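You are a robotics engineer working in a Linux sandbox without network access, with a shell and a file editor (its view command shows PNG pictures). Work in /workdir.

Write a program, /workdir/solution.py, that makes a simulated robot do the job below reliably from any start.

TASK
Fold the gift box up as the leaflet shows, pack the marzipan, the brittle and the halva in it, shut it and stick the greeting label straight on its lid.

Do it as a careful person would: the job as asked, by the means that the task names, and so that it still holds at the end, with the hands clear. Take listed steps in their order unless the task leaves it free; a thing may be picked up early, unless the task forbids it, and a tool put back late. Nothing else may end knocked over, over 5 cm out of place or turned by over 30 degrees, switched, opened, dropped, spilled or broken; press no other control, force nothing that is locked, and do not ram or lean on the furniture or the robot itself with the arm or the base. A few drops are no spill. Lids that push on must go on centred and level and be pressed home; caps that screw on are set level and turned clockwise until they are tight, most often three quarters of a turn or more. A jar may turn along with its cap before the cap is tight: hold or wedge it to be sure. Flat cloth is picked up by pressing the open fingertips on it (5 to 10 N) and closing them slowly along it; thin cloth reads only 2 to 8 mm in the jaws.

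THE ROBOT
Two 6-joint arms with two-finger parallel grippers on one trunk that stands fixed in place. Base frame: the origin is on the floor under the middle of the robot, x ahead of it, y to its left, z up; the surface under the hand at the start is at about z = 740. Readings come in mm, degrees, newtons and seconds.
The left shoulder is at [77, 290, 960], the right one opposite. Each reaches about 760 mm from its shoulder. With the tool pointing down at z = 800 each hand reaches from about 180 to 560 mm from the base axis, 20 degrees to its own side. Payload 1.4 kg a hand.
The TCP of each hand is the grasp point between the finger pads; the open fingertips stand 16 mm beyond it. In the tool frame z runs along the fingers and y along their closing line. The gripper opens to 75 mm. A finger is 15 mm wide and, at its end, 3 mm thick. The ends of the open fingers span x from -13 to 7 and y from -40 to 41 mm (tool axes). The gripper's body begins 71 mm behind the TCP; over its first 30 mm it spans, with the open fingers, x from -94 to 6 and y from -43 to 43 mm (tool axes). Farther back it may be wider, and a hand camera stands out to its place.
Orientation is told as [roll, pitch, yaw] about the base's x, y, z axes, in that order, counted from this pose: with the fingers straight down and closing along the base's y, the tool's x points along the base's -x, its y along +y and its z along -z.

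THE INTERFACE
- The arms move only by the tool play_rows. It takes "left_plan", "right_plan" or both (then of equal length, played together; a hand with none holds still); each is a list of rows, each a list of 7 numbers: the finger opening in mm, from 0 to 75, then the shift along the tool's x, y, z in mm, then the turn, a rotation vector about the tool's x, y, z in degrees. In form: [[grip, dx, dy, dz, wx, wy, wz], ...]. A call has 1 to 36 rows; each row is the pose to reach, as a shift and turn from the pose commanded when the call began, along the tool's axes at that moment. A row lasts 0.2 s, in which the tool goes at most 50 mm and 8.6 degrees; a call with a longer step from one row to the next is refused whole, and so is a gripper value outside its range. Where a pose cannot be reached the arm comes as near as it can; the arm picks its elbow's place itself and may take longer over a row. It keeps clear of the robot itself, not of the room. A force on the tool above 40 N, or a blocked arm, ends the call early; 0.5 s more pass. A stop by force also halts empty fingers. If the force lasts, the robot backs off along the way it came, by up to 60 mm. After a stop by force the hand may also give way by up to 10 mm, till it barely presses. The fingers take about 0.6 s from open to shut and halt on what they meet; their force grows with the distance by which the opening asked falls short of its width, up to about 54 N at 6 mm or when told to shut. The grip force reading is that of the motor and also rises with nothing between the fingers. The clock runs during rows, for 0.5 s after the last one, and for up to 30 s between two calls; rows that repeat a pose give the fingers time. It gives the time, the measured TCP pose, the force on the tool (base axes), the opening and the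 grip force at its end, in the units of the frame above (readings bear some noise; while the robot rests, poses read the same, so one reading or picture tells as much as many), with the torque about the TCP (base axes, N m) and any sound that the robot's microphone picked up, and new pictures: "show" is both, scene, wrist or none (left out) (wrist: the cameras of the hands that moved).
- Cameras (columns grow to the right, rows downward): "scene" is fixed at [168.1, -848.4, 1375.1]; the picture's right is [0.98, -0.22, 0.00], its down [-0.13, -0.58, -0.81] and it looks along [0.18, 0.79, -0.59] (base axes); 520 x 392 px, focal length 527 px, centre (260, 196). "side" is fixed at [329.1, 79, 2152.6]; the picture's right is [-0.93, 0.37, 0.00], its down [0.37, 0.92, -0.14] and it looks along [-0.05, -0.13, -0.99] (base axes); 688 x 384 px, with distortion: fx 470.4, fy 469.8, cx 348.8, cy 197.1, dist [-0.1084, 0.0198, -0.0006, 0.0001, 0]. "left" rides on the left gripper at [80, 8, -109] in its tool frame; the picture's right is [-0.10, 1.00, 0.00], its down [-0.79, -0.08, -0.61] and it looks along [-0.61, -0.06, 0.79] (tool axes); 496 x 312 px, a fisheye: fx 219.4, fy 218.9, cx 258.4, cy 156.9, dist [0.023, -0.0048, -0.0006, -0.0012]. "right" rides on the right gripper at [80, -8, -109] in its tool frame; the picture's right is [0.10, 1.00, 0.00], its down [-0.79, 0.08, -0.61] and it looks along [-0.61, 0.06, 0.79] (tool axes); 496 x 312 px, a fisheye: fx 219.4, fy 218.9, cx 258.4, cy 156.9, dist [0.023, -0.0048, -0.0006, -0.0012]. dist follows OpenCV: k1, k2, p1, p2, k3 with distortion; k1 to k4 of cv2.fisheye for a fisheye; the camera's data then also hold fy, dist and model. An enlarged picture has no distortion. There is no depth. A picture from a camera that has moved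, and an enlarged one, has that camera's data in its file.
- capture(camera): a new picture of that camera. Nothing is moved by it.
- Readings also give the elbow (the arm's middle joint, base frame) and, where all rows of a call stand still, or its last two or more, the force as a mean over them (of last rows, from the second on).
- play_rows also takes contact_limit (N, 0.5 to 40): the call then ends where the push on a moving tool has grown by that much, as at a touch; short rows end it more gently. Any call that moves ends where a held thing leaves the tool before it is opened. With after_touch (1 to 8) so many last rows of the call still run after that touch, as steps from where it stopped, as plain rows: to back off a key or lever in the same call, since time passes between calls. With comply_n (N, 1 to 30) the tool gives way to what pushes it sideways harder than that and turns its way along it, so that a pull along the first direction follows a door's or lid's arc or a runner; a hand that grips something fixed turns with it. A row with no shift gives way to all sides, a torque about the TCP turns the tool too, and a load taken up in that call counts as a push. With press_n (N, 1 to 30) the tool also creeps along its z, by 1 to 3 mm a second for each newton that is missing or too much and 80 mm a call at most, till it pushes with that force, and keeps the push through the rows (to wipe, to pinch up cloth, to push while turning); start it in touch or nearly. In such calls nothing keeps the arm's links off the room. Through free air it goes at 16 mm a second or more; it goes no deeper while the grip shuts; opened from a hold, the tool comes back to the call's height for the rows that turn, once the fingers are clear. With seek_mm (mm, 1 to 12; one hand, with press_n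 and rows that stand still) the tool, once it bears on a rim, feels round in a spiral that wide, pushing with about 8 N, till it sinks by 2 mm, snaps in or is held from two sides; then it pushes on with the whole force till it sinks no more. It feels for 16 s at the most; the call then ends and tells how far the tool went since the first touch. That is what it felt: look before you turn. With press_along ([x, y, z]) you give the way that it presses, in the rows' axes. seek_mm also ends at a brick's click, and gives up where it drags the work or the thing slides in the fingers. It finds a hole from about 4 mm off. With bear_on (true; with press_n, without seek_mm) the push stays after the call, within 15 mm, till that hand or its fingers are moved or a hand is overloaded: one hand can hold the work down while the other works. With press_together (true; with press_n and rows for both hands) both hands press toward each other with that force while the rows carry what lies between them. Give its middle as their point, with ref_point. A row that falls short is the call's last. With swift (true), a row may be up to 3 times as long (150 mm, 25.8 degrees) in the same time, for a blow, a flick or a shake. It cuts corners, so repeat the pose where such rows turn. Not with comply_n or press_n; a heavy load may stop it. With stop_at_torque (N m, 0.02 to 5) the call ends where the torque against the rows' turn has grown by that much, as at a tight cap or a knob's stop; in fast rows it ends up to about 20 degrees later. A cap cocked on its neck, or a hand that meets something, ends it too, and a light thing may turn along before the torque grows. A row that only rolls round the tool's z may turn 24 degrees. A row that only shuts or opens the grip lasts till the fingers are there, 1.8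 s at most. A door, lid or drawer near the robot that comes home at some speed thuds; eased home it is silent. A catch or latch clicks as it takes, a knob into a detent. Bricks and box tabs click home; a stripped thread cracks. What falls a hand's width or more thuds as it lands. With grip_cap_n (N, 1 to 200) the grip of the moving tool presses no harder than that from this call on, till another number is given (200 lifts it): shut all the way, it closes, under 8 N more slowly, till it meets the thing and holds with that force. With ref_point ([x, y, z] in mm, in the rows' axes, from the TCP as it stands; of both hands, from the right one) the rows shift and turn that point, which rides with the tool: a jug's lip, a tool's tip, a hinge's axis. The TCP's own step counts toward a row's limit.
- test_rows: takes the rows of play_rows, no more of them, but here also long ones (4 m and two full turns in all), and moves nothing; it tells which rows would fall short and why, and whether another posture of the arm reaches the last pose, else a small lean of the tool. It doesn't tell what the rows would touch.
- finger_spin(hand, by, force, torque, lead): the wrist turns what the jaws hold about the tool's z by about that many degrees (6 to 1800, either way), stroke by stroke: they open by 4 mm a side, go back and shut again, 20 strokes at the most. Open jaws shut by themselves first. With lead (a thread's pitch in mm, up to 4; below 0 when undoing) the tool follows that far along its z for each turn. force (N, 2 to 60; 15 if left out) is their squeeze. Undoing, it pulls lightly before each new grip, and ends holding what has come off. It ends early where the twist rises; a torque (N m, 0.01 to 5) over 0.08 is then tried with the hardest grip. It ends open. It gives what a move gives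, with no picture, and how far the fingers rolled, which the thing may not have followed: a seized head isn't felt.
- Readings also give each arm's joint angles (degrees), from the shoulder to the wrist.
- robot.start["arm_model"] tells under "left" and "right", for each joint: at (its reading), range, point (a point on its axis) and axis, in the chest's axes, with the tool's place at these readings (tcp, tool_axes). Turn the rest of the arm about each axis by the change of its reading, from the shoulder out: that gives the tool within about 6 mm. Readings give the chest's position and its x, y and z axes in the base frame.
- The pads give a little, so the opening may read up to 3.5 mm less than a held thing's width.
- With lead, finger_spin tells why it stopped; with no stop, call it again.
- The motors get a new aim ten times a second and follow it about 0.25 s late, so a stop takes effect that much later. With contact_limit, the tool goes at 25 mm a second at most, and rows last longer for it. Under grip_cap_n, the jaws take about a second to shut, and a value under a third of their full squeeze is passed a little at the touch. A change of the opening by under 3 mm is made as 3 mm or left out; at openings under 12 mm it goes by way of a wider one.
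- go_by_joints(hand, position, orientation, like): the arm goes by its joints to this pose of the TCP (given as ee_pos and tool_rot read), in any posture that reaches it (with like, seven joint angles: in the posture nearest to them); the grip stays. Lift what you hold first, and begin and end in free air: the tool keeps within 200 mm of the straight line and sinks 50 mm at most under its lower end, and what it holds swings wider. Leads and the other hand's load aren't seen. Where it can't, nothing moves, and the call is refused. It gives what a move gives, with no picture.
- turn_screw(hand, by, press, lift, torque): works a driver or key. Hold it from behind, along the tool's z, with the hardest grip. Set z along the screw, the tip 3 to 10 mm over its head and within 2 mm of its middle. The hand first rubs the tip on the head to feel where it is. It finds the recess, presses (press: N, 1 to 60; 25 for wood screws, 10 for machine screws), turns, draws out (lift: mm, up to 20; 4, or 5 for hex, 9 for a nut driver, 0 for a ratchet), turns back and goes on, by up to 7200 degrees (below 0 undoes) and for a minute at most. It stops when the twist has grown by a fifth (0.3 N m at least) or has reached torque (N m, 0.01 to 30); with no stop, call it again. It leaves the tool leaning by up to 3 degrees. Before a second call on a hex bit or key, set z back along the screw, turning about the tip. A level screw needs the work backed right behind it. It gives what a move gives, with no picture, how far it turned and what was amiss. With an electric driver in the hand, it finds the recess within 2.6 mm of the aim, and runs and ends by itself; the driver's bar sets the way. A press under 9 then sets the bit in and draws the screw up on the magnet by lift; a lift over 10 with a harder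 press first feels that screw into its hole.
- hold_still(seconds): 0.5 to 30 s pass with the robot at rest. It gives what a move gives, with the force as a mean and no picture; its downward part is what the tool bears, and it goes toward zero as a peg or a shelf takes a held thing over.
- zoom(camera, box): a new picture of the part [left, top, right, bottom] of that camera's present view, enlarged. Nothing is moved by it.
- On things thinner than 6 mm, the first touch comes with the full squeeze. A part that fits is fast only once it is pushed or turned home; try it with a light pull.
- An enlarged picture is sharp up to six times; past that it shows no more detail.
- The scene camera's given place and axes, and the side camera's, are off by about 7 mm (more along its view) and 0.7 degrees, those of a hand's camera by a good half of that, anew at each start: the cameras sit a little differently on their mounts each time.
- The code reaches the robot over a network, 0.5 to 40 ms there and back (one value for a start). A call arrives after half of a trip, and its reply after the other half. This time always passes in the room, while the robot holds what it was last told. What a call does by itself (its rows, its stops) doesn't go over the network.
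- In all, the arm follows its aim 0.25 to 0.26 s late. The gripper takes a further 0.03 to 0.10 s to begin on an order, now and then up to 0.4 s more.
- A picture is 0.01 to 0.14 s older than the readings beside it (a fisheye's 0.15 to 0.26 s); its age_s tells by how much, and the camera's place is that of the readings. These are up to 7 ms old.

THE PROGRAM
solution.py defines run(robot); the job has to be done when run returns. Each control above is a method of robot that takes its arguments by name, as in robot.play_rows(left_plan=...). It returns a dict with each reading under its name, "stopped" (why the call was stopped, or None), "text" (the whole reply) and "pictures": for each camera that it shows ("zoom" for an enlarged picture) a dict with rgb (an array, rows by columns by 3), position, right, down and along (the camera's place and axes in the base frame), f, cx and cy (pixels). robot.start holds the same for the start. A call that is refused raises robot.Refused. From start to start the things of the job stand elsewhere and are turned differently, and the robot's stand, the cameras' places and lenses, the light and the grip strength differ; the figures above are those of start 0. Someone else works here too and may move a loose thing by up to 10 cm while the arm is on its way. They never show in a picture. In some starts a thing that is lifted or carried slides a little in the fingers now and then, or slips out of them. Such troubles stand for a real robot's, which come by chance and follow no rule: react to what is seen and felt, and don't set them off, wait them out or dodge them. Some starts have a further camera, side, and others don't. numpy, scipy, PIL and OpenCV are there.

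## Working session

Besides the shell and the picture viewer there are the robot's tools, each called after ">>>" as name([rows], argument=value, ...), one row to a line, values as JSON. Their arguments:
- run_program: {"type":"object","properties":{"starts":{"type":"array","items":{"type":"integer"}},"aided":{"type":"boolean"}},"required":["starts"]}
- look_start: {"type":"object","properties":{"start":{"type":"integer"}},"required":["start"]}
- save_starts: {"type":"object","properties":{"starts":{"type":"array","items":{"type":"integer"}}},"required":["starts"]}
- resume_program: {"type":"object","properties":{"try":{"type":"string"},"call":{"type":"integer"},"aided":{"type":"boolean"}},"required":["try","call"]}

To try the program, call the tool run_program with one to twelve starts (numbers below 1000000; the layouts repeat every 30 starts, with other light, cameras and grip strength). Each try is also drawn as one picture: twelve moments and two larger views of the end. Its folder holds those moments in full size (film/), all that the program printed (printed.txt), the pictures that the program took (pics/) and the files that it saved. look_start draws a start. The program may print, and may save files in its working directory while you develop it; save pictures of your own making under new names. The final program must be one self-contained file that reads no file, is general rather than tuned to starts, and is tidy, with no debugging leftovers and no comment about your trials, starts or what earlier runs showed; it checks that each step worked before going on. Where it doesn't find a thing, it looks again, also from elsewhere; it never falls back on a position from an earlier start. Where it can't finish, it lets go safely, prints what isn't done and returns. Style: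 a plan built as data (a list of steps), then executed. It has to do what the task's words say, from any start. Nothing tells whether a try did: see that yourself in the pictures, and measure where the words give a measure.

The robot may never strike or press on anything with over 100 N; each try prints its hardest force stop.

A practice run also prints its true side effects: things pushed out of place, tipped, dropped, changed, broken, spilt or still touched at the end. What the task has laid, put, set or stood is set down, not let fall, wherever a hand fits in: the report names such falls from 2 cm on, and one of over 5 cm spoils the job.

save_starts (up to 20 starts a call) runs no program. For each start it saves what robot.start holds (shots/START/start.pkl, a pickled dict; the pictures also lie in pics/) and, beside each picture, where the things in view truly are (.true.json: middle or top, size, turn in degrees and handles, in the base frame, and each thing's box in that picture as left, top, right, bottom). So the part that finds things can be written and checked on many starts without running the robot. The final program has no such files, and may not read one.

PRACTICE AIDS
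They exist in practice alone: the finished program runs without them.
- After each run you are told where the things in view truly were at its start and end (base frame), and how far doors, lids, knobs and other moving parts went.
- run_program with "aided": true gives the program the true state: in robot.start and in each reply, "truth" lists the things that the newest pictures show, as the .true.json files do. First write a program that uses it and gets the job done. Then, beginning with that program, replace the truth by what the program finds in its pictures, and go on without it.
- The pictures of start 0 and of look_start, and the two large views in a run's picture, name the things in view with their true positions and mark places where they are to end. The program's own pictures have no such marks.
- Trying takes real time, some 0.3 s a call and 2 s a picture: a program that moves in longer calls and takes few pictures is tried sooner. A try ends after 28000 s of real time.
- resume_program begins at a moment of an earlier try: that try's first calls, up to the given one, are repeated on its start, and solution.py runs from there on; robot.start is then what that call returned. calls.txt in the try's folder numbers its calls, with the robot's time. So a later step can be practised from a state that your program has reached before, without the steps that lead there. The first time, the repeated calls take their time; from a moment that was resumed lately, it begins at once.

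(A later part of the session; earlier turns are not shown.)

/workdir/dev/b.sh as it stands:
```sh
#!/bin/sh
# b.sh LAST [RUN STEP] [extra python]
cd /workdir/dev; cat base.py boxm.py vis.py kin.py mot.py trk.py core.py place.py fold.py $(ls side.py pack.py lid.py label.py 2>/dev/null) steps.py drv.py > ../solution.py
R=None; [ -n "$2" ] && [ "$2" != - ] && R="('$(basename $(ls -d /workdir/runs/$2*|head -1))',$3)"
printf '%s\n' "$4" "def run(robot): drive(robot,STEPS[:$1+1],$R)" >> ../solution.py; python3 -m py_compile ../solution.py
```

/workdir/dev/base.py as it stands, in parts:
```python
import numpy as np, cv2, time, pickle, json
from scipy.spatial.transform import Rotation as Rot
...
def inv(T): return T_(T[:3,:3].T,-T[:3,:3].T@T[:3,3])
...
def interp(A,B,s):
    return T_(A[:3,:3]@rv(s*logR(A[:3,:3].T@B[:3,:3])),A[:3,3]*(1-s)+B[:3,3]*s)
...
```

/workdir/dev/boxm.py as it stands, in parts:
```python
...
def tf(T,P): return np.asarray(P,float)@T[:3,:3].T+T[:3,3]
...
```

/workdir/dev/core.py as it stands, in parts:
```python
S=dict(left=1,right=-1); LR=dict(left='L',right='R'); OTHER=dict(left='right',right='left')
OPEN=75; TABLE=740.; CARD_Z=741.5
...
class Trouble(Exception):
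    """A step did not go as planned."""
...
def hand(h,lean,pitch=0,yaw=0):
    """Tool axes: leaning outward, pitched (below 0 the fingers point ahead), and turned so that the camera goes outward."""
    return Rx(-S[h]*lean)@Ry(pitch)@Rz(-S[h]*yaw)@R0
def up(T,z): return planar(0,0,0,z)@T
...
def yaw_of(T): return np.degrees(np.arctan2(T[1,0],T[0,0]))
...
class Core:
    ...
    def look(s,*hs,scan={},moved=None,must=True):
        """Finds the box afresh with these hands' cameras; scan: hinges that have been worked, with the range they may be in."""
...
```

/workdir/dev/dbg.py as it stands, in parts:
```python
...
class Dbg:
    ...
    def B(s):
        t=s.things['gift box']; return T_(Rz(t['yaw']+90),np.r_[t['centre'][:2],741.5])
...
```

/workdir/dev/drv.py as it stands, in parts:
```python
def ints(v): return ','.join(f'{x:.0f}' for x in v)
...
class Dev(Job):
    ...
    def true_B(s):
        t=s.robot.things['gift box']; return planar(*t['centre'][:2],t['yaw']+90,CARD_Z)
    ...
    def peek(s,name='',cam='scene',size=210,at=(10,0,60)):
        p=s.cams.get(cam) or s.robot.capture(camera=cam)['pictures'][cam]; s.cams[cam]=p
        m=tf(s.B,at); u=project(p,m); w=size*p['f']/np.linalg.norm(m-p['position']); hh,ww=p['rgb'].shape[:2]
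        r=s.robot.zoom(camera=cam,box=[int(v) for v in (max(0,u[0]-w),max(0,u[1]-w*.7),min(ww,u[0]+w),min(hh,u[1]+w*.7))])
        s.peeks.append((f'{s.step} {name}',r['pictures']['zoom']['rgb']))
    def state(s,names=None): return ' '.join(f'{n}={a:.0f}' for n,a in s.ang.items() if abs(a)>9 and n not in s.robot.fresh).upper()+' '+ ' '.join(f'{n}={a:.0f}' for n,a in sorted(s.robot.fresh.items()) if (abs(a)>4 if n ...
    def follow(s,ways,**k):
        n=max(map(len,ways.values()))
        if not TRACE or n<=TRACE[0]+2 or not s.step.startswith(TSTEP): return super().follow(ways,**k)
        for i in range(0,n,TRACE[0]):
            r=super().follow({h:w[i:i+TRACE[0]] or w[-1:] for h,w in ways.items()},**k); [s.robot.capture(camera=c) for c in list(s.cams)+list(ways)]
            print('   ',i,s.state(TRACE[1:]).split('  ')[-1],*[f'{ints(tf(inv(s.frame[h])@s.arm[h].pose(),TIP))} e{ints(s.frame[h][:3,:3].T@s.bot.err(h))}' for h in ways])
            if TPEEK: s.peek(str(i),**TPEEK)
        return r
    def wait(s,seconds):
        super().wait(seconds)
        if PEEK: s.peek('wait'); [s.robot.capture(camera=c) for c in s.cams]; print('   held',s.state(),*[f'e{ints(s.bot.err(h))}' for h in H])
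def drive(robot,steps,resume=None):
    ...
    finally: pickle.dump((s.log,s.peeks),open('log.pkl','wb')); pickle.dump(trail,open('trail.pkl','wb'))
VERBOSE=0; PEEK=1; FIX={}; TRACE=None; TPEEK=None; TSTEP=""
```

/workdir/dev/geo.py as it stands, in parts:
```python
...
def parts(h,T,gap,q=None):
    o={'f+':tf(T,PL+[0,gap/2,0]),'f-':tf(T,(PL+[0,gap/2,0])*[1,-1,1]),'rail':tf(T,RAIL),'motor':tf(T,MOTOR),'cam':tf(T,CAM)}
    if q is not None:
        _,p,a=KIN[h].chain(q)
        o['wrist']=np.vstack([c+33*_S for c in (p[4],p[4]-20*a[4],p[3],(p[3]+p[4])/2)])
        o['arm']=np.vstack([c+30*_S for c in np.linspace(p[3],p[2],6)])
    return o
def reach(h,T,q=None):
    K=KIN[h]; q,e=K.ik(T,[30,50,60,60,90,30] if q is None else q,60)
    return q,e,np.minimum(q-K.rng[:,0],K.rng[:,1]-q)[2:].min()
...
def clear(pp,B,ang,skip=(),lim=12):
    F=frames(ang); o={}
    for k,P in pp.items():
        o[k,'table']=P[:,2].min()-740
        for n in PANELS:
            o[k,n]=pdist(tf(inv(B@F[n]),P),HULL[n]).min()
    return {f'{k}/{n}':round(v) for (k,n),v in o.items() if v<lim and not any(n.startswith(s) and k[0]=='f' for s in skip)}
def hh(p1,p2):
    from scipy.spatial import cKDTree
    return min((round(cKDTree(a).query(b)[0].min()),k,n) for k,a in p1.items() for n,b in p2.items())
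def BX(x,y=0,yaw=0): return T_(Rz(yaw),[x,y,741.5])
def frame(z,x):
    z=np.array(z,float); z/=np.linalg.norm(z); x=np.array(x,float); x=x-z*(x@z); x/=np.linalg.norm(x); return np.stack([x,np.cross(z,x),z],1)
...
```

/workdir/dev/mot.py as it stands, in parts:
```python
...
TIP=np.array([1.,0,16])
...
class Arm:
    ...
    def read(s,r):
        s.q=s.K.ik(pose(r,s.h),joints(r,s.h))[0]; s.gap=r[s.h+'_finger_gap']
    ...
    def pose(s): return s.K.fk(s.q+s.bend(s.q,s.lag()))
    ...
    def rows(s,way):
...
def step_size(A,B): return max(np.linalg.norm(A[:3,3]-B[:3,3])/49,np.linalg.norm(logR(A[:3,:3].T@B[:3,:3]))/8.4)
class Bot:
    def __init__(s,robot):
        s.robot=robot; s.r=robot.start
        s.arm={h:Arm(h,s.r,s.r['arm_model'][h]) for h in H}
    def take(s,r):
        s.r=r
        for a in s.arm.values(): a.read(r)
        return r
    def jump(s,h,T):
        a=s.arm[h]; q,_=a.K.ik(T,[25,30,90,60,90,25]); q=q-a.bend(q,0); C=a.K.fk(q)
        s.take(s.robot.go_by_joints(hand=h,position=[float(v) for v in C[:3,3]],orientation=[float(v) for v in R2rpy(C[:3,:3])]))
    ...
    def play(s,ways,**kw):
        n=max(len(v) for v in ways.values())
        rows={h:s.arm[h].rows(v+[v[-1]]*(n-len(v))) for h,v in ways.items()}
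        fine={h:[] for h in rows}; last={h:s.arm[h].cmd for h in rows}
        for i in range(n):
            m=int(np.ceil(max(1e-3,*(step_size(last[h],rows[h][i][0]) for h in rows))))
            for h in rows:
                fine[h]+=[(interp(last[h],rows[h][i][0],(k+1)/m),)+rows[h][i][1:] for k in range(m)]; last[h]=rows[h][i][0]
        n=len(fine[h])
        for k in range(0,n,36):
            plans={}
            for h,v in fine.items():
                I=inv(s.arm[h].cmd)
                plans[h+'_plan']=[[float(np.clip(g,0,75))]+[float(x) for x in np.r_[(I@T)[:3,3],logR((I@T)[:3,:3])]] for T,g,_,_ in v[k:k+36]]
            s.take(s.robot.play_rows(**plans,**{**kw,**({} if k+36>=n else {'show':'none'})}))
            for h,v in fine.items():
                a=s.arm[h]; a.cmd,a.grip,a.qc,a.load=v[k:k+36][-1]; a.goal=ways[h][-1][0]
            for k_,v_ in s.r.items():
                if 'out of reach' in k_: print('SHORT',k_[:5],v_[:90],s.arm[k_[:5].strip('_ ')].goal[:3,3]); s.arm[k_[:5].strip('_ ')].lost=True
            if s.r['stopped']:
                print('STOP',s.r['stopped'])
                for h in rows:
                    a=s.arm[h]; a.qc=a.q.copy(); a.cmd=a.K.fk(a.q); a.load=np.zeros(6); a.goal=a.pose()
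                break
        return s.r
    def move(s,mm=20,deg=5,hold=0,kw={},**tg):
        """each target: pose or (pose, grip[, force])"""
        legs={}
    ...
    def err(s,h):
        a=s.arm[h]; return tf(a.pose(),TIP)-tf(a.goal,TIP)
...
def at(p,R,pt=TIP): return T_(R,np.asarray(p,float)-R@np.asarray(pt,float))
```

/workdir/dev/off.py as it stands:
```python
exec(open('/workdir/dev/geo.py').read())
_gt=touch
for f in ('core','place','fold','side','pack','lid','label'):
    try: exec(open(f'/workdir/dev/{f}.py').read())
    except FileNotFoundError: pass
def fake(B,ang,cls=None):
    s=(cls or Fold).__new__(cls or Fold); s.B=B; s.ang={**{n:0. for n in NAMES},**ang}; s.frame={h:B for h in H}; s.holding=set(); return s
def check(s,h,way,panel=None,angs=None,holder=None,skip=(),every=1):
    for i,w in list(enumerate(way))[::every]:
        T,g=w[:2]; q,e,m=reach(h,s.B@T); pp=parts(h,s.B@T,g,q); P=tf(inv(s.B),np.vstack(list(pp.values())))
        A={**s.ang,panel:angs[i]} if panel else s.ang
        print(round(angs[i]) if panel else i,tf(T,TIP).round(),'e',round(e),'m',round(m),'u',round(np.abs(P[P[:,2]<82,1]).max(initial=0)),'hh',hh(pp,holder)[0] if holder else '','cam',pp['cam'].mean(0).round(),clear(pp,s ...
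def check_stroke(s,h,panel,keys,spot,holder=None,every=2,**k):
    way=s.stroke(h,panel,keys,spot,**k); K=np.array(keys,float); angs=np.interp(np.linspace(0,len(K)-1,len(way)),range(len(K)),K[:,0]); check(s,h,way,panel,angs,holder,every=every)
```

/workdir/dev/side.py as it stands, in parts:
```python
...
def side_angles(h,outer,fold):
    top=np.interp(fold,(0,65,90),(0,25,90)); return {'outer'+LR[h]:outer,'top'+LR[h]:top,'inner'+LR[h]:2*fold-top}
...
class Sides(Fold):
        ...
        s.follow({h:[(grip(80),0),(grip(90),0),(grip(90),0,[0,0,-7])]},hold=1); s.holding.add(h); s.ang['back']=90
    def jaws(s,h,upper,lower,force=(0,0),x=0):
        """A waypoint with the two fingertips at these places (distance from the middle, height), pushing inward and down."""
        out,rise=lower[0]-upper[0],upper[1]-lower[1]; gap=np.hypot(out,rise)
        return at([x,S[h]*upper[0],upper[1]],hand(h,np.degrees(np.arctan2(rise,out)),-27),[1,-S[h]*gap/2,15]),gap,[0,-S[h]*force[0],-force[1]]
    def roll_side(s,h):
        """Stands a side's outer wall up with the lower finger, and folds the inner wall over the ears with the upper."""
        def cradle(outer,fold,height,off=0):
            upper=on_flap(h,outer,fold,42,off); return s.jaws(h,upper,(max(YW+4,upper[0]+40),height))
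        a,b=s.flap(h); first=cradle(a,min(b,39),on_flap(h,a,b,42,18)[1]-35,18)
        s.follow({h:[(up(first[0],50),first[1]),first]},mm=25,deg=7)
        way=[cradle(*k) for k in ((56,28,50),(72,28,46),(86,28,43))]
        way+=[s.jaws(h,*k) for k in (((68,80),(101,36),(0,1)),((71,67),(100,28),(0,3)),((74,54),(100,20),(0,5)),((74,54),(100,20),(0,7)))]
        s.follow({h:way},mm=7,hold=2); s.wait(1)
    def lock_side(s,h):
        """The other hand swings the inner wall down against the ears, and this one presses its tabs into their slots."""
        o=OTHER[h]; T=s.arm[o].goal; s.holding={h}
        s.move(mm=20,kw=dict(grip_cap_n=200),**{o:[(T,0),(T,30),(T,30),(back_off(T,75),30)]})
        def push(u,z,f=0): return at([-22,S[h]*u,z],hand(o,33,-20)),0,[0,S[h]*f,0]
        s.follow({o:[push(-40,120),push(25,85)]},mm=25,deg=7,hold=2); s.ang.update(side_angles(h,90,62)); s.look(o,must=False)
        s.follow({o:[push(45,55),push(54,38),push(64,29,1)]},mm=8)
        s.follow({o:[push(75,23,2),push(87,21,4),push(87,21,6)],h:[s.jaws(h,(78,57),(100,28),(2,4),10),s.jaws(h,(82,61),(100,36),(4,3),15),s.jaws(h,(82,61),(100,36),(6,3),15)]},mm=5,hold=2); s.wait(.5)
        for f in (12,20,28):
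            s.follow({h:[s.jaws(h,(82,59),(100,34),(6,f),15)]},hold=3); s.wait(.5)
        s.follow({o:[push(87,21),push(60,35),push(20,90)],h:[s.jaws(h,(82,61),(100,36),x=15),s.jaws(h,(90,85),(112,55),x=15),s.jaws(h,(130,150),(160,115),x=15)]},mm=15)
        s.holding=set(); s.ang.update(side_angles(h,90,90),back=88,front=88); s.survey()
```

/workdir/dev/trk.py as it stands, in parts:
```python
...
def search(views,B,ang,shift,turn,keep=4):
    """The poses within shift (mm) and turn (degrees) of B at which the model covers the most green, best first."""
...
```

View /workdir/v/a.png

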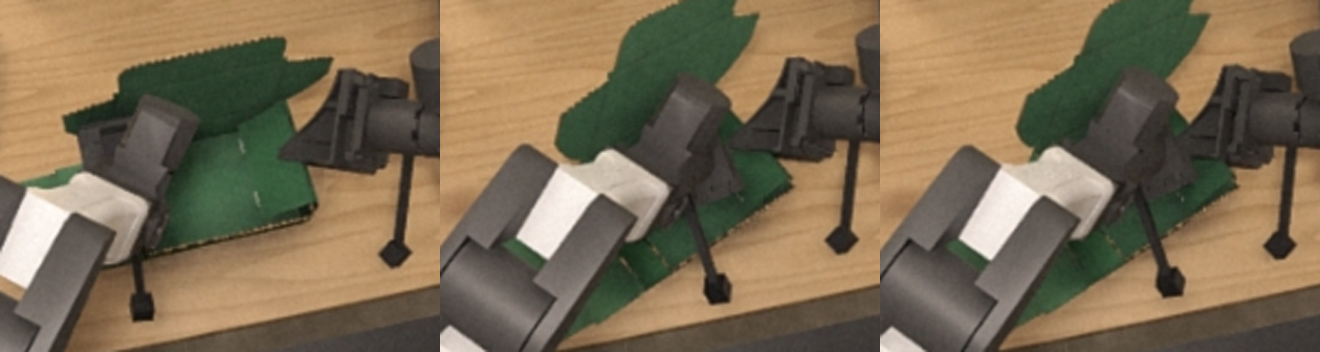

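```bash
cd /workdir; python3 - <<'E'
p='/workdir/dev/side.py'; t=open(p).read()
i=t.index("        def push(u,z,f=0)"); j=t.index("        s.holding=set(); s.ang.update(side_angles(h,90,90),back")
t=t[:i]+'''        def push(u,z,f=0): return at([-8,S[h]*u,z],hand(o,39,-24)),0,[0,S[h]*f,0]
        s.follow({o:[push(-40,120),push(25,85)]},mm=25,deg=7,hold=2); s.ang.update(side_angles(h,90,62)); s.look(o,must=False)
        s.follow({o:[push(42,55),push(52,38),push(61,29,1)]},mm=8)
        s.follow({o:[push(68,24,1.5),push(78,19,2),push(88,17,2.5)],h:[s.jaws(h,(78,57),(100,27),(1,6)),s.jaws(h,(81,59),(100,32),(1,6)),s.jaws(h,(81,59),(100,32),(1,7))]},mm=5,hold=2); s.wait(.5)
        for f in (12,20,28):
            s.follow({h:[s.jaws(h,(81,59),(100,32),(1,f))]},hold=3); s.wait(.5)
        s.follow({o:[push(87,17),push(60,35),push(20,90)],h:[s.jaws(h,(82,61),(101,34)),s.jaws(h,(90,85),(112,55)),s.jaws(h,(130,150),(160,115))]},mm=15)
'''+t[j:]
t=t.replace("force=(0,0),x=0)","force=(0,0),x=-4)")
open(p,'w').write(t)
p='/workdir/dev/drv.py'; t=open(p).read()
t=t.replace("print('   held',s.state(),","print('   held',ints([*s.true_B()[:2,3],yaw_of(s.true_B())]) if s.robot.things else '',s.state(WATCH),").replace("s.peek('wait');","s.peek('wait',**WPEEK); [s.robot.capture(camera=c) for c in WCAM];")
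t=t.replace("def state(s,names=None): return ' '.join(f'{n}={a:.0f}' for n,a in s.ang.items() if abs(a)>9 and n not in s.robot.fresh)","def state(s,names=None): return ' '.join(f'{n}={a:.0f}' for n,a in s.ang.items() if abs(a)>9 and n not in s.robot.fresh and names is None)")
t=t.replace("VERBOSE=0;","WATCH=None; WPEEK={}; WCAM=(); VERBOSE=0;")
open(p,'w').write(t)
E
dev/b.sh 16 062 14 "WATCH=('outerR','topR','innerR','front','back'); WPEEK=dict(cam='side',size=150,at=(0,-80,40)); WCAM=('right',)"
```

```text
(no output)
```

>>> resume_program(try="062_start7", call=193, aided=true)

```text
start 7: the program ran to its end; ended at 428 s after 40 calls; force stops 0; side effects: none; picture: runs/065_start7/film.png
truly, at the start (base frame, mm): gift box middle [317.0, -31.0, 741.0], turned -97.0 degrees; marzipan middle [570.0, 432.0, 757.0], turned 165.0 degrees; gift box inside top [321.0, -31.0, 743.0], turned -97.0 degrees; brittle middle [555.0, 351.0, 756.0], turned 169.0 degrees; halva middle [539.0, 271.0, 757.0], turned 173.0 degrees; greeting label middle [469.0, -362.0, 815.0], turned -106.0 degrees; gift box front wall middle [225.0, -19.0, 741.0], turned to 0.0 degrees (shut 90.0, open 0.0); gift box right front ear middle [211.0, -140.0, 741.0], turned to -0.0 degrees (shut 90.0, open 0.0); gift box right outer wall middle [301.0, -160.0, 741.0], turned to 0.0 degrees (shut 90.0, open 0.0); gift box right wall top middle [296.0, -194.0, 741.0], turned to 0.0 degrees (shut 90.0, open 0.0); gift box back wall middle [410.0, -43.0, 741.0], turned to -0.0 degrees (shut 90.0, open 0.0); gift box right back ear middle [393.0, -164.0, 741.0], turned to 0.0 degrees (shut 90.0, open 0.0); gift box left front ear middle [242.0, 102.0, 741.0], turned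 to -0.0 degrees (shut 90.0, open 0.0); gift box right inner wall middle [292.0, -228.0, 741.0], turned to 0.0 degrees (shut 90.0, open 0.0); gift box left outer wall middle [334.0, 98.0, 741.0], turned to 0.0 degrees (shut 90.0, open 0.0); gift box left wall top middle [339.0, 133.0, 741.0], turned to 0.0 degrees (shut 90.0, open 0.0)
truly, at the end (base frame, mm): gift box middle [372.0, 15.0, 796.0], turned -76.0 degrees; marzipan middle [570.0, 432.0, 757.0], turned 165.0 degrees; brittle middle [555.0, 351.0, 756.0], turned 169.0 degrees; halva middle [539.0, 271.0, 757.0], turned 173.0 degrees; greeting label middle [469.0, -362.0, 815.0], turned -106.0 degrees; gift box left front ear middle [357.0, 120.0, 852.0], turned to 66.5 degrees (shut 90.0, open 0.0); gift box left wall top middle [334.0, 176.0, 797.0], turned to 1.0 degrees (shut 90.0, open 0.0); gift box left outer wall middle [342.0, 142.0, 796.0], turned to 0.9 degrees (shut 90.0, open 0.0); gift box right front ear middle [406.0, -77.0, 850.0], turned to 84.1 degrees (shut 90.0, open 0.0); gift box left inner wall middle [327.0, 209.0, 798.0], turned to 1.1 degrees (shut 90.0, open 0.0); gift box front wall middle [366.0, 14.0, 871.0], turned to 75.3 degrees (shut 90.0, open 0.0); gift box right wall top middle [450.0, -109.0, 820.0], turned to 18.4 degrees (shut 90.0, open 0.0); gift box right outer wall middle [421.0, -95.0, 807.0], turned to 51.0 degrees (shut 90.0, open 0.0); gift box right inner wall middle [463.0, -82.0, 831.0], turned to 72.0 degrees (shut 90.0, open 0.0); gift box left back ear middle [405.0, 128.0, 769.0], turned to 75.2 degrees (shut 90.0, open 0.0); gift box right back ear middle [452.0, -65.0, 769.0], turned to 86.2 degrees (shut 90.0, open 0.0)
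truly, parts that move: gift box front wall turns from 90 (shut) to 0 (open) degrees: 0 at the start, 0 to 81.1 on the way, 75.3 at the end; gift box right front ear turns from 90 (shut) to 0 (open) degrees: -0 at the start, -0 to 89.9 on the way, 84.1 at the end; gift box right outer wall turns from 90 (shut) to 0 (open) degrees: 0 at the start, 0 to 90.3 on the way, 51 at the end; gift box right wall top turns from 90 (shut) to 0 (open) degrees: 0 at the start, 0 to 38.9 on the way, 18.4 at the end; gift box back wall turns from 90 (shut) to 0 (open) degrees: -0 at the start, -0 to 90.4 on the way, 66.8 at the end; gift box right back ear turns from 90 (shut) to 0 (open) degrees: 0 at the start, 0 to 89.9 on the way, 86.2 at the end; gift box left front ear turns from 90 (shut) to 0 (open) degrees: -0 at the start, -0 to 88.7 on the way, 66.5 at the end; gift box right inner wall turns from 90 (shut) to 0 (open) degrees: 0 at the start, 0 to 123.2 on the way, 72 at the end
   held 367,11,2  innerR=94 outerR=86 topR=36 e-5,2,-1 e1,-1,1
15 roll_side right @ 200 367,11,2,0 FRONT=82 BACK=90 earBL=89 earBR=89 earFL=89 earFR=89 innerR=94 outerR=86 topR=36
  look#0 l 496 0.92 d8,-6,-1 topR=26(36) innerR=102(94) earFR=83(89)
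   held 390,-13,-14  back=81 front=81 innerR=123 outerR=90 topR=38 e3,-5,7 e-13,-10,-17
   held 391,-17,-15  back=81 front=81 innerR=122 outerR=90 topR=37 e4,-9,10 e-18,-11,-25
   held 390,-20,-15  back=81 front=81 innerR=122 outerR=90 topR=38 e3,-14,13 e-22,-14,-33
SHORT right row 2 (row 2: the arm would meet the robot's body; short by 11.0 mm and 2.0 degrees) [368.8 -99.1 795. ]
   held 389,-21,-15  back=81 front=81 innerR=121 outerR=90 topR=39 e3,-15,13 e-25,-15,-35
  look#1 lr 213 0.10 d111,-16,-43 earFL=90(66) front=89(75) topR=89(18) outerR=90(51) innerR=90(72) earBL=86(75)
TROUBLE 16lock_side the box is not to be made out
```

```bash
cd /workdir; python3 - <<'E'
p='/workdir/dev/drv.py'; t=open(p).read()
t=t.replace("if not TRACE or n<=TRACE[0]+2 or","if not TRACE or n<=TRACE[0] or")
t=t.replace("print('   ',i,s.state(TRACE[1:])","print('   ',i,ints([*s.true_B()[:2,3],yaw_of(s.true_B()),s.robot.things['gift box']['tilt']]),s.state(TRACE[1:])")
t=t.replace("""*[f'{ints(tf(inv(s.frame[h])@s.arm[h].pose(),TIP))} e{ints(s.frame[h][:3,:3].T@s.bot.err(h))}' for h in ways])""","""*[f'{ints(tf(inv(s.frame[h])@s.arm[h].pose(),TIP))} e{ints(s.frame[h][:3,:3].T@s.bot.err(h))}' for h in H])""")
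open(p,'w').write(t)
p='/workdir/dev/side.py'; t=open(p).read()
t=t.replace("        for f in (12,20,28):","        raise Trouble('x')\n        for f in (12,20,28):")
open(p,'w').write(t)
E
dev/b.sh 16 065 15 "TSTEP='16'; TRACE=(1,'outerR','topR','innerR','back'); TPEEK=dict(cam='side',size=150,at=(0,-60,40)); PEEK=0"
```

```text
(no output)
```

>>> resume_program(try="065_start7", call=200, aided=true)

```text
start 7: the program ran to its end; ended at 416 s after 47 calls; force stops 0; side effects: eid box right side is still touched; eid box right inner is still touched; picture: runs/066_start7/film.png
truly, at the start (base frame, mm): gift box middle [317.0, -31.0, 741.0], turned -97.0 degrees; marzipan middle [570.0, 432.0, 757.0], turned 165.0 degrees; gift box inside top [321.0, -31.0, 743.0], turned -97.0 degrees; brittle middle [555.0, 351.0, 756.0], turned 169.0 degrees; halva middle [539.0, 271.0, 757.0], turned 173.0 degrees; greeting label middle [469.0, -362.0, 815.0], turned -106.0 degrees; gift box front wall middle [225.0, -19.0, 741.0], turned to 0.0 degrees (shut 90.0, open 0.0); gift box right front ear middle [211.0, -140.0, 741.0], turned to -0.0 degrees (shut 90.0, open 0.0); gift box right outer wall middle [301.0, -160.0, 741.0], turned to 0.0 degrees (shut 90.0, open 0.0); gift box right wall top middle [296.0, -194.0, 741.0], turned to 0.0 degrees (shut 90.0, open 0.0); gift box back wall middle [410.0, -43.0, 741.0], turned to -0.0 degrees (shut 90.0, open 0.0); gift box right back ear middle [393.0, -164.0, 741.0], turned to 0.0 degrees (shut 90.0, open 0.0); gift box left front ear middle [242.0, 102.0, 741.0], turned to -0.0 degrees (shut 90.0, open 0.0); gift box right inner wall middle [292.0, -228.0, 741.0], turned to 0.0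 degrees (shut 90.0, open 0.0); gift box left outer wall middle [334.0, 98.0, 741.0], turned to 0.0 degrees (shut 90.0, open 0.0); gift box left wall top middle [339.0, 133.0, 741.0], turned to 0.0 degrees (shut 90.0, open 0.0)
truly, at the end (base frame, mm): gift box middle [381.0, -4.0, 768.0], turned -96.0 degrees; marzipan middle [570.0, 432.0, 757.0], turned 165.0 degrees; brittle middle [555.0, 351.0, 756.0], turned 169.0 degrees; halva middle [539.0, 271.0, 757.0], turned 173.0 degrees; greeting label middle [469.0, -362.0, 815.0], turned -106.0 degrees; gift box right outer wall middle [370.0, -106.0, 772.0], turned to 90.3 degrees (shut 90.0, open 0.0); gift box right inner wall middle [371.0, -95.0, 782.0], turned to 122.7 degrees (shut 90.0, open 0.0); gift box right wall top middle [370.0, -113.0, 805.0], turned to 39.6 degrees (shut 90.0, open 0.0); gift box right front ear middle [332.0, -100.0, 775.0], turned to 89.9 degrees (shut 90.0, open 0.0); gift box front wall middle [314.0, -5.0, 797.0], turned to 81.0 degrees (shut 90.0, open 0.0); gift box back wall middle [446.0, -19.0, 798.0], turned to 81.0 degrees (shut 90.0, open 0.0); gift box right lid wing middle [448.0, -150.0, 856.0], turned to -1.1 degrees (shut 90.0, open 0.0); gift box lid middle [458.0, -44.0, 885.0], turned to -0.3 degrees (shut 90.0, open 0.0); gift box left front ear middle [350.0, 83.0, 826.0], turned to 88.6 degrees (shut 90.0, open 0.0); gift box left back ear middle [428.0, 76.0, 826.0], turned to 87.0 degrees (shut 90.0, open 0.0); gift box left outer wall middle [393.0, 121.0, 802.0], turned to -1.2 degrees (shut 90.0, open 0.0)
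truly, parts that move: gift box front wall turns from 90 (shut) to 0 (open) degrees: 0 at the start, 0 to 81.1 on the way, 81 at the end; gift box right front ear turns from 90 (shut) to 0 (open) degrees: -0 at the start, -0 to 89.9 on the way, 89.9 at the end; gift box right outer wall turns from 90 (shut) to 0 (open) degrees: 0 at the start, 0 to 90.3 on the way, 90.3 at the end; gift box right wall top turns from 90 (shut) to 0 (open) degrees: 0 at the start, 0 to 39.6 on the way, 39.6 at the end; gift box back wall turns from 90 (shut) to 0 (open) degrees: -0 at the start, -0 to 90.4 on the way, 81 at the end; gift box right back ear turns from 90 (shut) to 0 (open) degrees: 0 at the start, 0 to 89.9 on the way, 89.9 at the end; gift box left front ear turns from 90 (shut) to 0 (open) degrees: -0 at the start, -0 to 88.7 on the way, 88.6 at the end; gift box right inner wall turns from 90 (shut) to 0 (open) degrees: 0 at the start, 0 to 123.7 on the way, 122.7 at the end
    0 369,10,1,0  innerR=94 outerR=86 topR=37 -11,41,116 e-3,1,-4 -2,-87,37 e2,-1,0
    1 369,10,1,0  back=80 innerR=94 outerR=86 topR=37 -10,-24,82 e-2,1,-3 -2,-87,37 e2,-1,0
  look#0 l 487 0.92 d9,-6,-1 topR=26(37) innerR=102(94) earFR=83(89)
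    0 369,10,1,0  back=80 innerR=94 outerR=86 topR=37 -10,-39,52 e-2,3,-3 -2,-87,37 e2,-1,0
    1 369,10,1,0  back=80 innerR=94 outerR=86 topR=37 -9,-50,36 e-1,2,-2 -2,-87,36 e2,-1,0
    2 370,10,1,2  back=81 innerR=108 outerR=88 topR=34 -7,-60,30 e1,1,1 -1,-88,36 e2,-1,-1
    0 369,6,0,4  back=81 innerR=114 outerR=89 topR=35 -9,-71,26 e-1,-3,2 -5,-90,38 e-1,-2,-4
    1 378,0,-5,15  back=81 innerR=124 outerR=90 topR=34 -6,-82,25 e2,-4,6 -11,-96,33 e-8,-6,-12
    2 381,-4,-6,15  back=81 innerR=123 outerR=90 topR=39 -4,-90,23 e4,-2,6 -9,-98,32 e-6,-8,-13
TROUBLE 16lock_side x
```

```bash
cd /workdir; python3 - <<'E'
p='/workdir/dev/side.py'; t=open(p).read()
i=t.index("    def lock_side(s,h):")
t=t[:i]+'''    def lock_side(s,h):
        """Presses the wall's top crease flat, then pinches the wall until its tabs drop into their slots."""
        s.follow({h:[s.jaws(h,(82,62),(100,30),(1,f)) for f in (4,12,20,26)]},mm=6,hold=2); s.wait(3)
        s.follow({h:[s.jaws(h,(82,62),(100,30),(0,4))]+[s.jaws(h,*k) for k in (((72,54),(100,24),(0,3)),((66,42),(101,24),(0,1)),((70,29),(101,21),(0,0)),((80,21),(101,20),(0,0)))]},mm=7)
        T=at([-4,S[h]*95,20],hand(h,0,-27))
        s.follow({h:[(T,10),(T,0)]},hold=6,kw=dict(grip_cap_n=20)); s.wait(2); print(s.arm[h].gap)
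        s.follow({h:[(T,0,[0,0,-20])]},hold=3); s.wait(1)
        s.follow({h:[(T,0),(T,30),(T,30),(T,30),(up(T,90),30)]},kw=dict(grip_cap_n=200),mm=20)
        s.follow({h:[(at([-60,S[h]*150,125],hand(h,10,-25)),OPEN)]},mm=25,hold=3)
        s.ang.update(side_angles(h,90,90)); s.look(h,must=False); s.peek('after')
'''
open(p,'w').write(t)
E
dev/b.sh 16 065 15 "TSTEP='16'; TRACE=(1,'outerR','topR','innerR'); WATCH=TRACE[1:]; WCAM=('right',); TPEEK=None"; sed -i "s/for h in H\])\$/for h in ways])/" dev/drv.py; grep -n "for h in ways\])" dev/drv.py | cut -c1-80
```

```text
43:            print('   ',i,ints([*s.true_B()[:2,3],yaw_of(s.true_B()),s.robot.
48:        if PEEK: s.peek('wait',**WPEEK); [s.robot.capture(camera=c) for c in 
```

>>> resume_program(try="065_start7", call=200, aided=true)

```text
start 7: the program ran to its end; ended at 438 s after 83 calls; force stops 0; side effects: eid box left back ear is still touched; picture: runs/067_start7/film.png
truly, at the start (base frame, mm): gift box middle [317.0, -31.0, 741.0], turned -97.0 degrees; marzipan middle [570.0, 432.0, 757.0], turned 165.0 degrees; gift box inside top [321.0, -31.0, 743.0], turned -97.0 degrees; brittle middle [555.0, 351.0, 756.0], turned 169.0 degrees; halva middle [539.0, 271.0, 757.0], turned 173.0 degrees; greeting label middle [469.0, -362.0, 815.0], turned -106.0 degrees; gift box front wall middle [225.0, -19.0, 741.0], turned to 0.0 degrees (shut 90.0, open 0.0); gift box right front ear middle [211.0, -140.0, 741.0], turned to -0.0 degrees (shut 90.0, open 0.0); gift box right outer wall middle [301.0, -160.0, 741.0], turned to 0.0 degrees (shut 90.0, open 0.0); gift box right wall top middle [296.0, -194.0, 741.0], turned to 0.0 degrees (shut 90.0, open 0.0); gift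 box back wall middle [410.0, -43.0, 741.0], turned to -0.0 degrees (shut 90.0, open 0.0); gift box right back ear middle [393.0, -164.0, 741.0], turned to 0.0 degrees (shut 90.0, open 0.0); gift box left front ear middle [242.0, 102.0, 741.0], turned to -0.0 degrees (shut 90.0, open 0.0); gift box right inner wall middle [292.0, -228.0, 741.0], turned to 0.0 degrees (shut 90.0, open 0.0); gift box left outer wall middle [334.0, 98.0, 741.0], turned to 0.0 degrees (shut 90.0, open 0.0); gift box left wall top middle [339.0, 133.0, 741.0], turned to 0.0 degrees (shut 90.0, open 0.0)
truly, at the end (base frame, mm): gift box middle [368.0, 6.0, 742.0], turned -88.0 degrees; marzipan middle [570.0, 432.0, 757.0], turned 165.0 degrees; gift box inside top [371.0, 6.0, 743.0], turned -88.0 degrees; brittle middle [555.0, 351.0, 756.0], turned 169.0 degrees; halva middle [539.0, 271.0, 757.0], turned 173.0 degrees; greeting label middle [469.0, -362.0, 815.0], turned -106.0 degrees; gift box left back ear middle [397.0, 103.0, 771.0], turned to 88.8 degrees (shut 90.0, open 0.0); gift box left outer wall middle [362.0, 136.0, 742.0], turned to 0.7 degrees (shut 90.0, open 0.0); gift box left front ear middle [325.0, 100.0, 775.0], turned to 88.6 degrees (shut 90.0, open 0.0); gift box left wall top middle [361.0, 171.0, 742.0], turned to 0.6 degrees (shut 90.0, open 0.0); gift box left lid wing middle [423.0, 119.0, 866.0], turned to 0.0 degrees (shut 90.0, open 0.0); gift box right inner wall middle [372.0, -103.0, 810.0], turned to 71.6 degrees (shut 90.0, open 0.0); gift box back wall middle [429.0, 9.0, 773.0], turned to 90.7 degrees (shut 90.0, open 0.0); gift box right wall top middle [373.0, -132.0, 794.0], turned to 34.2 degrees (shut 90.0, open 0.0); gift box left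 inner wall middle [359.0, 205.0, 743.0], turned to 0.4 degrees (shut 90.0, open 0.0); gift box right front ear middle [333.0, -93.0, 775.0], turned to 84.2 degrees (shut 90.0, open 0.0)
truly, parts that move: gift box front wall turns from 90 (shut) to 0 (open) degrees: 0 at the start, 0 to 0 on the way, 0 at the end; gift box right front ear turns from 90 (shut) to 0 (open) degrees: -0 at the start, -0 to 90 on the way, 84.2 at the end; gift box right outer wall turns from 90 (shut) to 0 (open) degrees: 0 at the start, 0 to 90.4 on the way, 51.7 at the end; gift box right wall top turns from 90 (shut) to 0 (open) degrees: 0 at the start, 0 to 60.9 on the way, 34.2 at the end; gift box back wall turns from 90 (shut) to 0 (open) degrees: -0 at the start, -0 to 91.1 on the way, 90.7 at the end; gift box right back ear turns from 90 (shut) to 0 (open) degrees: 0 at the start, 0 to 0 on the way, 0 at the end; gift box left front ear turns from 90 (shut) to 0 (open) degrees: -0 at the start, -0 to 88.7 on the way, 88.6 at the end; gift box right inner wall turns from 90 (shut) to 0 (open) degrees: 0 at the start, 0 to 126.2 on the way, 71.6 at the end
    0 367,8,2,0  innerR=98 outerR=85 topR=27 15,96,20 e-5,-1,-0 -3,-89,41 e1,1,-4
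    1 367,8,2,0  innerR=99 outerR=84 topR=26 15,97,19 e-5,-0,-1 -4,-91,38 e-1,-1,-7
    2 367,8,2,0  innerR=99 outerR=84 topR=26 14,96,19 e-6,-1,-1 -7,-92,36 e-3,-1,-10
    3 367,8,2,0  innerR=100 outerR=84 topR=27 14,96,19 e-6,-1,-1 -8,-92,34 e-5,-2,-12
   held 367,8,2  innerR=100 outerR=84 topR=27 e-6,-0,-1 e-5,-2,-12
    0 367,8,2,0  innerR=99 outerR=84 topR=27 14,96,19 e-6,-1,-1 -3,-90,41 e0,0,-5
    1 367,8,2,0  innerR=110 outerR=84 topR=16 14,97,19 e-6,-0,-1 -4,-85,39 e-0,0,1
    2 367,9,2,0  innerR=109 outerR=87 topR=28 14,97,19 e-6,-0,-1 -3,-80,34 e1,3,2
    3 366,9,2,0  innerR=119 outerR=89 topR=30 14,97,19 e-6,-0,-1 -1,-80,28 e3,5,4
STOP stopped in row 3 (right hand): the held thing left the tool; the commanded pose is now the measured one
    4 366,10,2,0  innerR=126 outerR=90 topR=38 15,96,19 e-5,-1,-1 -1,-84,25 e0,0,0
    0 366,10,2,0  innerR=122 outerR=90 topR=54 15,96,19 e-5,-1,-1 -1,-87,23 e3,8,3
    1 367,10,1,0  innerR=121 outerR=90 topR=58 15,96,20 e-5,-1,-0 -1,-88,23 e3,7,3
   held 367,9,1  innerR=121 outerR=90 topR=59 e-4,-1,-0 e3,6,3
8.7
   held 367,9,1  innerR=119 outerR=90 topR=61 e-4,-1,-0 e-4,2,-3
    0 367,9,1,0  innerR=119 outerR=90 topR=61 16,96,20 e-4,-1,-0 -1,-89,22 e3,6,2
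    1 367,9,2,0  innerR=114 outerR=90 topR=52 16,96,20 e-4,-1,-0 -1,-88,23 e3,7,3
    2 366,8,1,0  innerR=116 outerR=90 topR=52 15,95,20 e-5,-2,-0 -3,-90,21 e1,5,1
    3 366,7,2,0  innerR=116 outerR=90 topR=52 15,95,20 e-5,-2,-0 -3,-91,21 e1,4,1
    4 367,6,2,0  innerR=72 outerR=52 topR=34 15,93,20 e-5,-4,-0 -0,-92,111 e4,3,1
  look#0 r 430 0.63 d11,-4,-1 innerR=90(72) topR=90(34)
16 lock_side right @ 283 367,6,2,0 FRONT=79 OUTERR=90 EARBR=87 back=91 earBL=89 earFL=89 earFR=84 innerR=72 topR=34
```

```bash
cd /workdir; python3 - <<'E'
p='/workdir/dev/mot.py'; t=open(p).read()
t=t.replace("""fine[h]+=[(interp(last[h],rows[h][i][0],(k+1)/m),)+rows[h][i][1:] for k in range(m)]; last[h]=rows[h][i][0]
""","""fine[h]+=[(interp(last[h],rows[h][i][0],(k+1)/m),)+rows[h][i][1:] for k in range(m)]; last[h]=rows[h][i][0]
            source+=[i]*m
""").replace("fine={h:[] for h in rows}; last=","source=[]; fine={h:[] for h in rows}; last=")
t=t.replace("""a.load=np.zeros(6); a.goal=a.pose()
                break""","""a.load=np.zeros(6); a.goal=a.pose()
                if 'left the tool' in s.r['stopped'] and not s.carrying:
                    done=source[min(n-1,k+int(re.search(r'row (\\d+)',s.r['stopped'])[1])-1)]
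                    return s.play({h:v[min(done,len(v)-1):] for h,v in ways.items()},**kw)
                break""")
t=t.replace("class Bot:\n","class Bot:\n    carrying=False\n")
open(p,'w').write(t)
p='/workdir/dev/base.py'; t=open(p).read().replace("import numpy as np, cv2,","import numpy as np, cv2, re,"); open(p,'w').write(t)
p='/workdir/dev/side.py'; t=open(p).read()
i=t.index("        way+=[s.jaws(h,*k) for k in (((68,80)"); j=t.index("        T=at([-4,S[h]*95,20]")
t=t[:i]+'''        s.follow({h:way},mm=7)
    def lock_side(s,h):
        """Strokes the inner wall down from its crease outward, then pinches the wall until its tabs drop into their slots."""
        s.follow({h:[s.jaws(h,*k) for k in (((84,96),(103,52)),((94,80),(107,54),(1,0)),((88,75),(105,47),(5,2)),((80,69),(103,38),(5,4)),((72,61),(101,30),(4,4)),((64,51),(101,25),(2,4)),((60,41),(101,22),(0,3)),((66,28),(101,20),(0,2)),((80,19),(101,18),(0,1)))]},mm=6)
'''+t[j:]
open(p,'w').write(t)
E
dev/b.sh 16 062 14 "TSTEP='16'; TRACE=(1,'outerR','topR','innerR','earFR','earBR'); WATCH=TRACE[1:]; WCAM=('right',); TPEEK=None"
```

```text
(no output)
```

>>> resume_program(try="062_start7", call=193, aided=true)

```text
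start 7: the program crashed; ended at 415 s after 53 calls; force stops 0; side effects: eid box left back ear is still touched; eid box right side is still touched; eid box right inner is still touched; picture: runs/068_start7/film.png
truly, at the start (base frame, mm): gift box middle [317.0, -31.0, 741.0], turned -97.0 degrees; marzipan middle [570.0, 432.0, 757.0], turned 165.0 degrees; gift box inside top [321.0, -31.0, 743.0], turned -97.0 degrees; brittle middle [555.0, 351.0, 756.0], turned 169.0 degrees; halva middle [539.0, 271.0, 757.0], turned 173.0 degrees; greeting label middle [469.0, -362.0, 815.0], turned -106.0 degrees; gift box front wall middle [225.0, -19.0, 741.0], turned to 0.0 degrees (shut 90.0, open 0.0); gift box right front ear middle [211.0, -140.0, 741.0], turned to -0.0 degrees (shut 90.0, open 0.0); gift box right outer wall middle [301.0, -160.0, 741.0], turned to 0.0 degrees (shut 90.0, open 0.0); gift box right wall top middle [296.0, -194.0, 741.0], turned to 0.0 degrees (shut 90.0, open 0.0); gift box back wall middle [410.0, -43.0, 741.0], turned to -0.0 degrees (shut 90.0, open 0.0); gift box right back ear middle [393.0, -164.0, 741.0], turned to 0.0 degrees (shut 90.0, open 0.0); gift box left front ear middle [242.0, 102.0, 741.0], turned to -0.0 degrees (shut 90.0, open 0.0); gift box right inner wall middle [292.0, -228.0, 741.0], turned to 0.0 degrees (shut 90.0, open 0.0); gift box left outer wall middle [334.0, 98.0, 741.0], turned to 0.0 degrees (shut 90.0, open 0.0); gift box left wall top middle [339.0, 133.0, 741.0], turned to 0.0 degrees (shut 90.0, open 0.0)
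truly, at the end (base frame, mm): gift box middle [366.0, 8.0, 742.0], turned -89.0 degrees; marzipan middle [570.0, 432.0, 757.0], turned 165.0 degrees; gift box inside top [370.0, 8.0, 743.0], turned -89.0 degrees; brittle middle [555.0, 351.0, 756.0], turned 169.0 degrees; halva middle [539.0, 271.0, 757.0], turned 173.0 degrees; greeting label middle [469.0, -362.0, 815.0], turned -106.0 degrees; gift box right inner wall middle [368.0, -84.0, 777.0], turned to 120.6 degrees (shut 90.0, open 0.0); gift box right outer wall middle [368.0, -90.0, 773.0], turned to 90.4 degrees (shut 90.0, open 0.0); gift box left back ear middle [398.0, 104.0, 772.0], turned to 89.7 degrees (shut 90.0, open 0.0); gift box right wall top middle [368.0, -87.0, 806.0], turned to 58.9 degrees (shut 90.0, open 0.0); gift box right back ear middle [402.0, -86.0, 771.0], turned to 89.9 degrees (shut 90.0, open 0.0); gift box right front ear middle [330.0, -88.0, 775.0], turned to 90.0 degrees (shut 90.0, open 0.0); gift box left front ear middle [326.0, 103.0, 775.0], turned to 88.6 degrees (shut 90.0, open 0.0); gift box left outer wall middle [363.0, 138.0, 742.0], turned to 0.3 degrees (shut 90.0, open 0.0); gift box left wall top middle [363.0, 173.0, 742.0], turned to 0.6 degrees (shut 90.0, open 0.0); gift box left lid wing middle [424.0, 119.0, 866.0], turned to 0.0 degrees (shut 90.0, open 0.0)
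truly, parts that move: gift box front wall turns from 90 (shut) to 0 (open) degrees: 0 at the start, 0 to 81.1 on the way, 81.1 at the end; gift box right front ear turns from 90 (shut) to 0 (open) degrees: -0 at the start, -0 to 92.7 on the way, 90 at the end; gift box right outer wall turns from 90 (shut) to 0 (open) degrees: 0 at the start, 0 to 90.4 on the way, 90.4 at the end; gift box right wall top turns from 90 (shut) to 0 (open) degrees: 0 at the start, 0 to 58.9 on the way, 58.9 at the end; gift box back wall turns from 90 (shut) to 0 (open) degrees: -0 at the start, -0 to 90.4 on the way, 90.4 at the end; gift box right back ear turns from 90 (shut) to 0 (open) degrees: 0 at the start, 0 to 90 on the way, 89.9 at the end; gift box left front ear turns from 90 (shut) to 0 (open) degrees: -0 at the start, -0 to 88.7 on the way, 88.6 at the end; gift box right inner wall turns from 90 (shut) to 0 (open) degrees: 0 at the start, 0 to 121.6 on the way, 120.6 at the end
rR=41 outerR=75 topR=22 -4,-98,67 e0,-6,-7
    1 364,12,0,0  earBR=89 earFR=87 innerR=34 outerR=79 topR=18 -2,-98,71 e1,2,4
    2 364,12,0,0  earBR=89 earFR=89 innerR=36 outerR=87 topR=20 -6,-86,68 e-2,10,7
    3 364,12,0,0  earBR=90 earFR=90 innerR=48 outerR=90 topR=26 -7,-80,61 e-4,11,8
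    4 364,13,0,0  earBR=90 earFR=92 innerR=59 outerR=90 topR=41 -7,-78,51 e-3,8,6
    5 364,13,0,0  earBR=90 earFR=93 innerR=66 outerR=90 topR=50 -6,-73,43 e-2,9,6
    6 364,13,0,0  earBR=90 earFR=90 innerR=83 outerR=89 topR=54 -5,-76,31 e-2,5,1
    7 364,13,0,0  earBR=90 earFR=89 innerR=98 outerR=89 topR=51 -4,-75,25 e0,8,2
STOP stopped in row 3 (right hand): the held thing left the tool; the commanded pose is now the measured one
STOP stopped in row 1 (right hand): the held thing left the tool; the commanded pose is now the measured one
    8 365,12,0,0  earBR=90 earFR=90 innerR=114 outerR=90 topR=52 -3,-81,22 e0,10,4
    0 366,9,1,0  earBR=90 earFR=90 innerR=122 outerR=90 topR=56 -0,-88,21 e4,7,1
    1 366,8,1,0  earBR=90 earFR=90 innerR=121 outerR=90 topR=59 -0,-90,21 e4,5,1
Traceback (most recent call last):
  File "solution.py", line 811, in run
    def run(robot): drive(robot,STEPS[:16+1],('062_start7',14))
                    ~~~~~^^^^^^^^^^^^^^^^^^^^^^^^^^^^^^^^^^^^^^
  File "solution.py", line 803, in drive
    s.step=f'{i}{name}'; getattr(s,name)(*args); t=s.robot.things.get('gift box')
                         ~~~~~~~~~~~~~~~^^^^^^^
  File "solution.py", line 726, in lock_side
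    s.follow({h:[(T,10),(T,0)]},hold=6,kw=dict(grip_cap_n=20)); s.wait(2); print(s.arm[h].gap)
                                                                ~~~~~~^^^
  File "solution.py", line 785, in wait
    if PEEK: s.peek('wait',**WPEEK); [s.robot.capture(camera=c) for c in WCAM]; [s.robot.capture(camera=c) for c in s.cams]; print('   held',ints([*s.true_B()[:2,3],yaw_of(s.true_B())]) if s.robot.things else '',s.state(WATCH),*[f'e{ints(s.bot.err(h))}' for h in ways])
                                                                                                                                                                                                                                                                       ^^^^
NameError: name 'ways' is not defined
```

```bash
cd /workdir; sed -i "48s/for h in ways/for h in H/" dev/drv.py; cat > /tmp/t.py <<'E'
exec(open('/workdir/dev/off.py').read())
ang=dict(front=80,back=80,earFL=89,earBL=89,earFR=90,earBR=90,outerR=90,topR=60,innerR=120)
s=fake(BX(368,12),ang); res=[]
for xa,pa,la in ((-4,-27,0),(15,-36,0),(-20,-15,0),(-4,-27,8),(28,-45,0)):
 pA=[]
 for y,zt,l,g in ((-95,44,la,9+la*.4),(-93,65,0,0)):
  A=at([xa,y,zt],hand('right',l,pa,0)); q,e,m=reach('right',s.B@A); pA.append(parts('right',s.B@A,g,q))
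 out=[]
 for x,p in ((-35,-10),(-22,-17),(-8,-24),(8,-31)):
  for lean,gap in ((36,24),(42,20),(48,16),(30,45),(36,45),(42,40),(24,60)):
    T=s.B@at([x,-87,1.5+gap*np.sin(np.radians(lean))],hand('left',lean,p,0),[1,-gap/2,15]); q,e,m=reach('left',T); pp=parts('left',T,gap,q)
    c=clear(pp,s.B,s.ang,skip=('base','table','inner','outerR','earFR','earBR','topR'),lim=40); c={k:v for k,v in c.items() if not k.endswith('table') or k[0]!='f'}
    d=[hh(pp,a) for a in pA]
    out.append((min(min(c.values())+8,*[v[0] for v in d]),(xa,pa,la),x,p,lean,gap,d,min(c,key=c.get),min(c.values())))
 for o in sorted(out)[::-1][:3]: print(*o)
E
python3 /tmp/t.py
```

```text
17 (-4, -27, 0) -8 -24 48 16 [(17, 'rail', 'f+'), (28, 'rail', 'f+')] rail/front 11
17 (-4, -27, 0) -22 -17 48 16 [(17, 'rail', 'f+'), (30, 'rail', 'f+')] rail/front 10
17 (-4, -27, 0) -35 -10 48 16 [(17, 'rail', 'rail'), (31, 'rail', 'f+')] rail/front 10
14 (15, -36, 0) -35 -10 48 16 [(14, 'rail', 'rail'), (26, 'rail', 'rail')] rail/front 10
13 (15, -36, 0) -22 -17 48 16 [(13, 'rail', 'rail'), (26, 'rail', 'rail')] rail/front 10
12 (15, -36, 0) 8 -31 48 16 [(12, 'rail', 'f+'), (26, 'rail', 'f+')] rail/front 15
18 (-20, -15, 0) -22 -17 48 16 [(18, 'f-', 'f+'), (30, 'f-', 'f+')] rail/front 10
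18 (-20, -15, 0) -35 -10 48 16 [(20, 'f-', 'f+'), (32, 'rail', 'f+')] rail/front 10
15 (-20, -15, 0) 8 -31 48 16 [(15, 'f-', 'f+'), (24, 'f-', 'f+')] rail/front 15
18 (-4, -27, 8) -22 -17 48 16 [(19, 'f-', 'f+'), (30, 'rail', 'f+')] rail/front 10
18 (-4, -27, 8) -35 -10 48 16 [(20, 'f-', 'f+'), (31, 'rail', 'f+')] rail/front 10
17 (-4, -27, 8) -8 -24 48 16 [(17, 'f-', 'f+'), (28, 'rail', 'f+')] rail/front 11
8 (28, -45, 0) -8 -24 48 16 [(8, 'rail', 'rail'), (20, 'rail', 'rail')] rail/front 11
8 (28, -45, 0) -22 -17 48 16 [(8, 'rail', 'rail'), (20, 'rail', 'rail')] rail/front 10
6 (28, -45, 0) -35 -10 48 16 [(6, 'rail', 'rail'), (19, 'rail', 'rail')] rail/front 10
```

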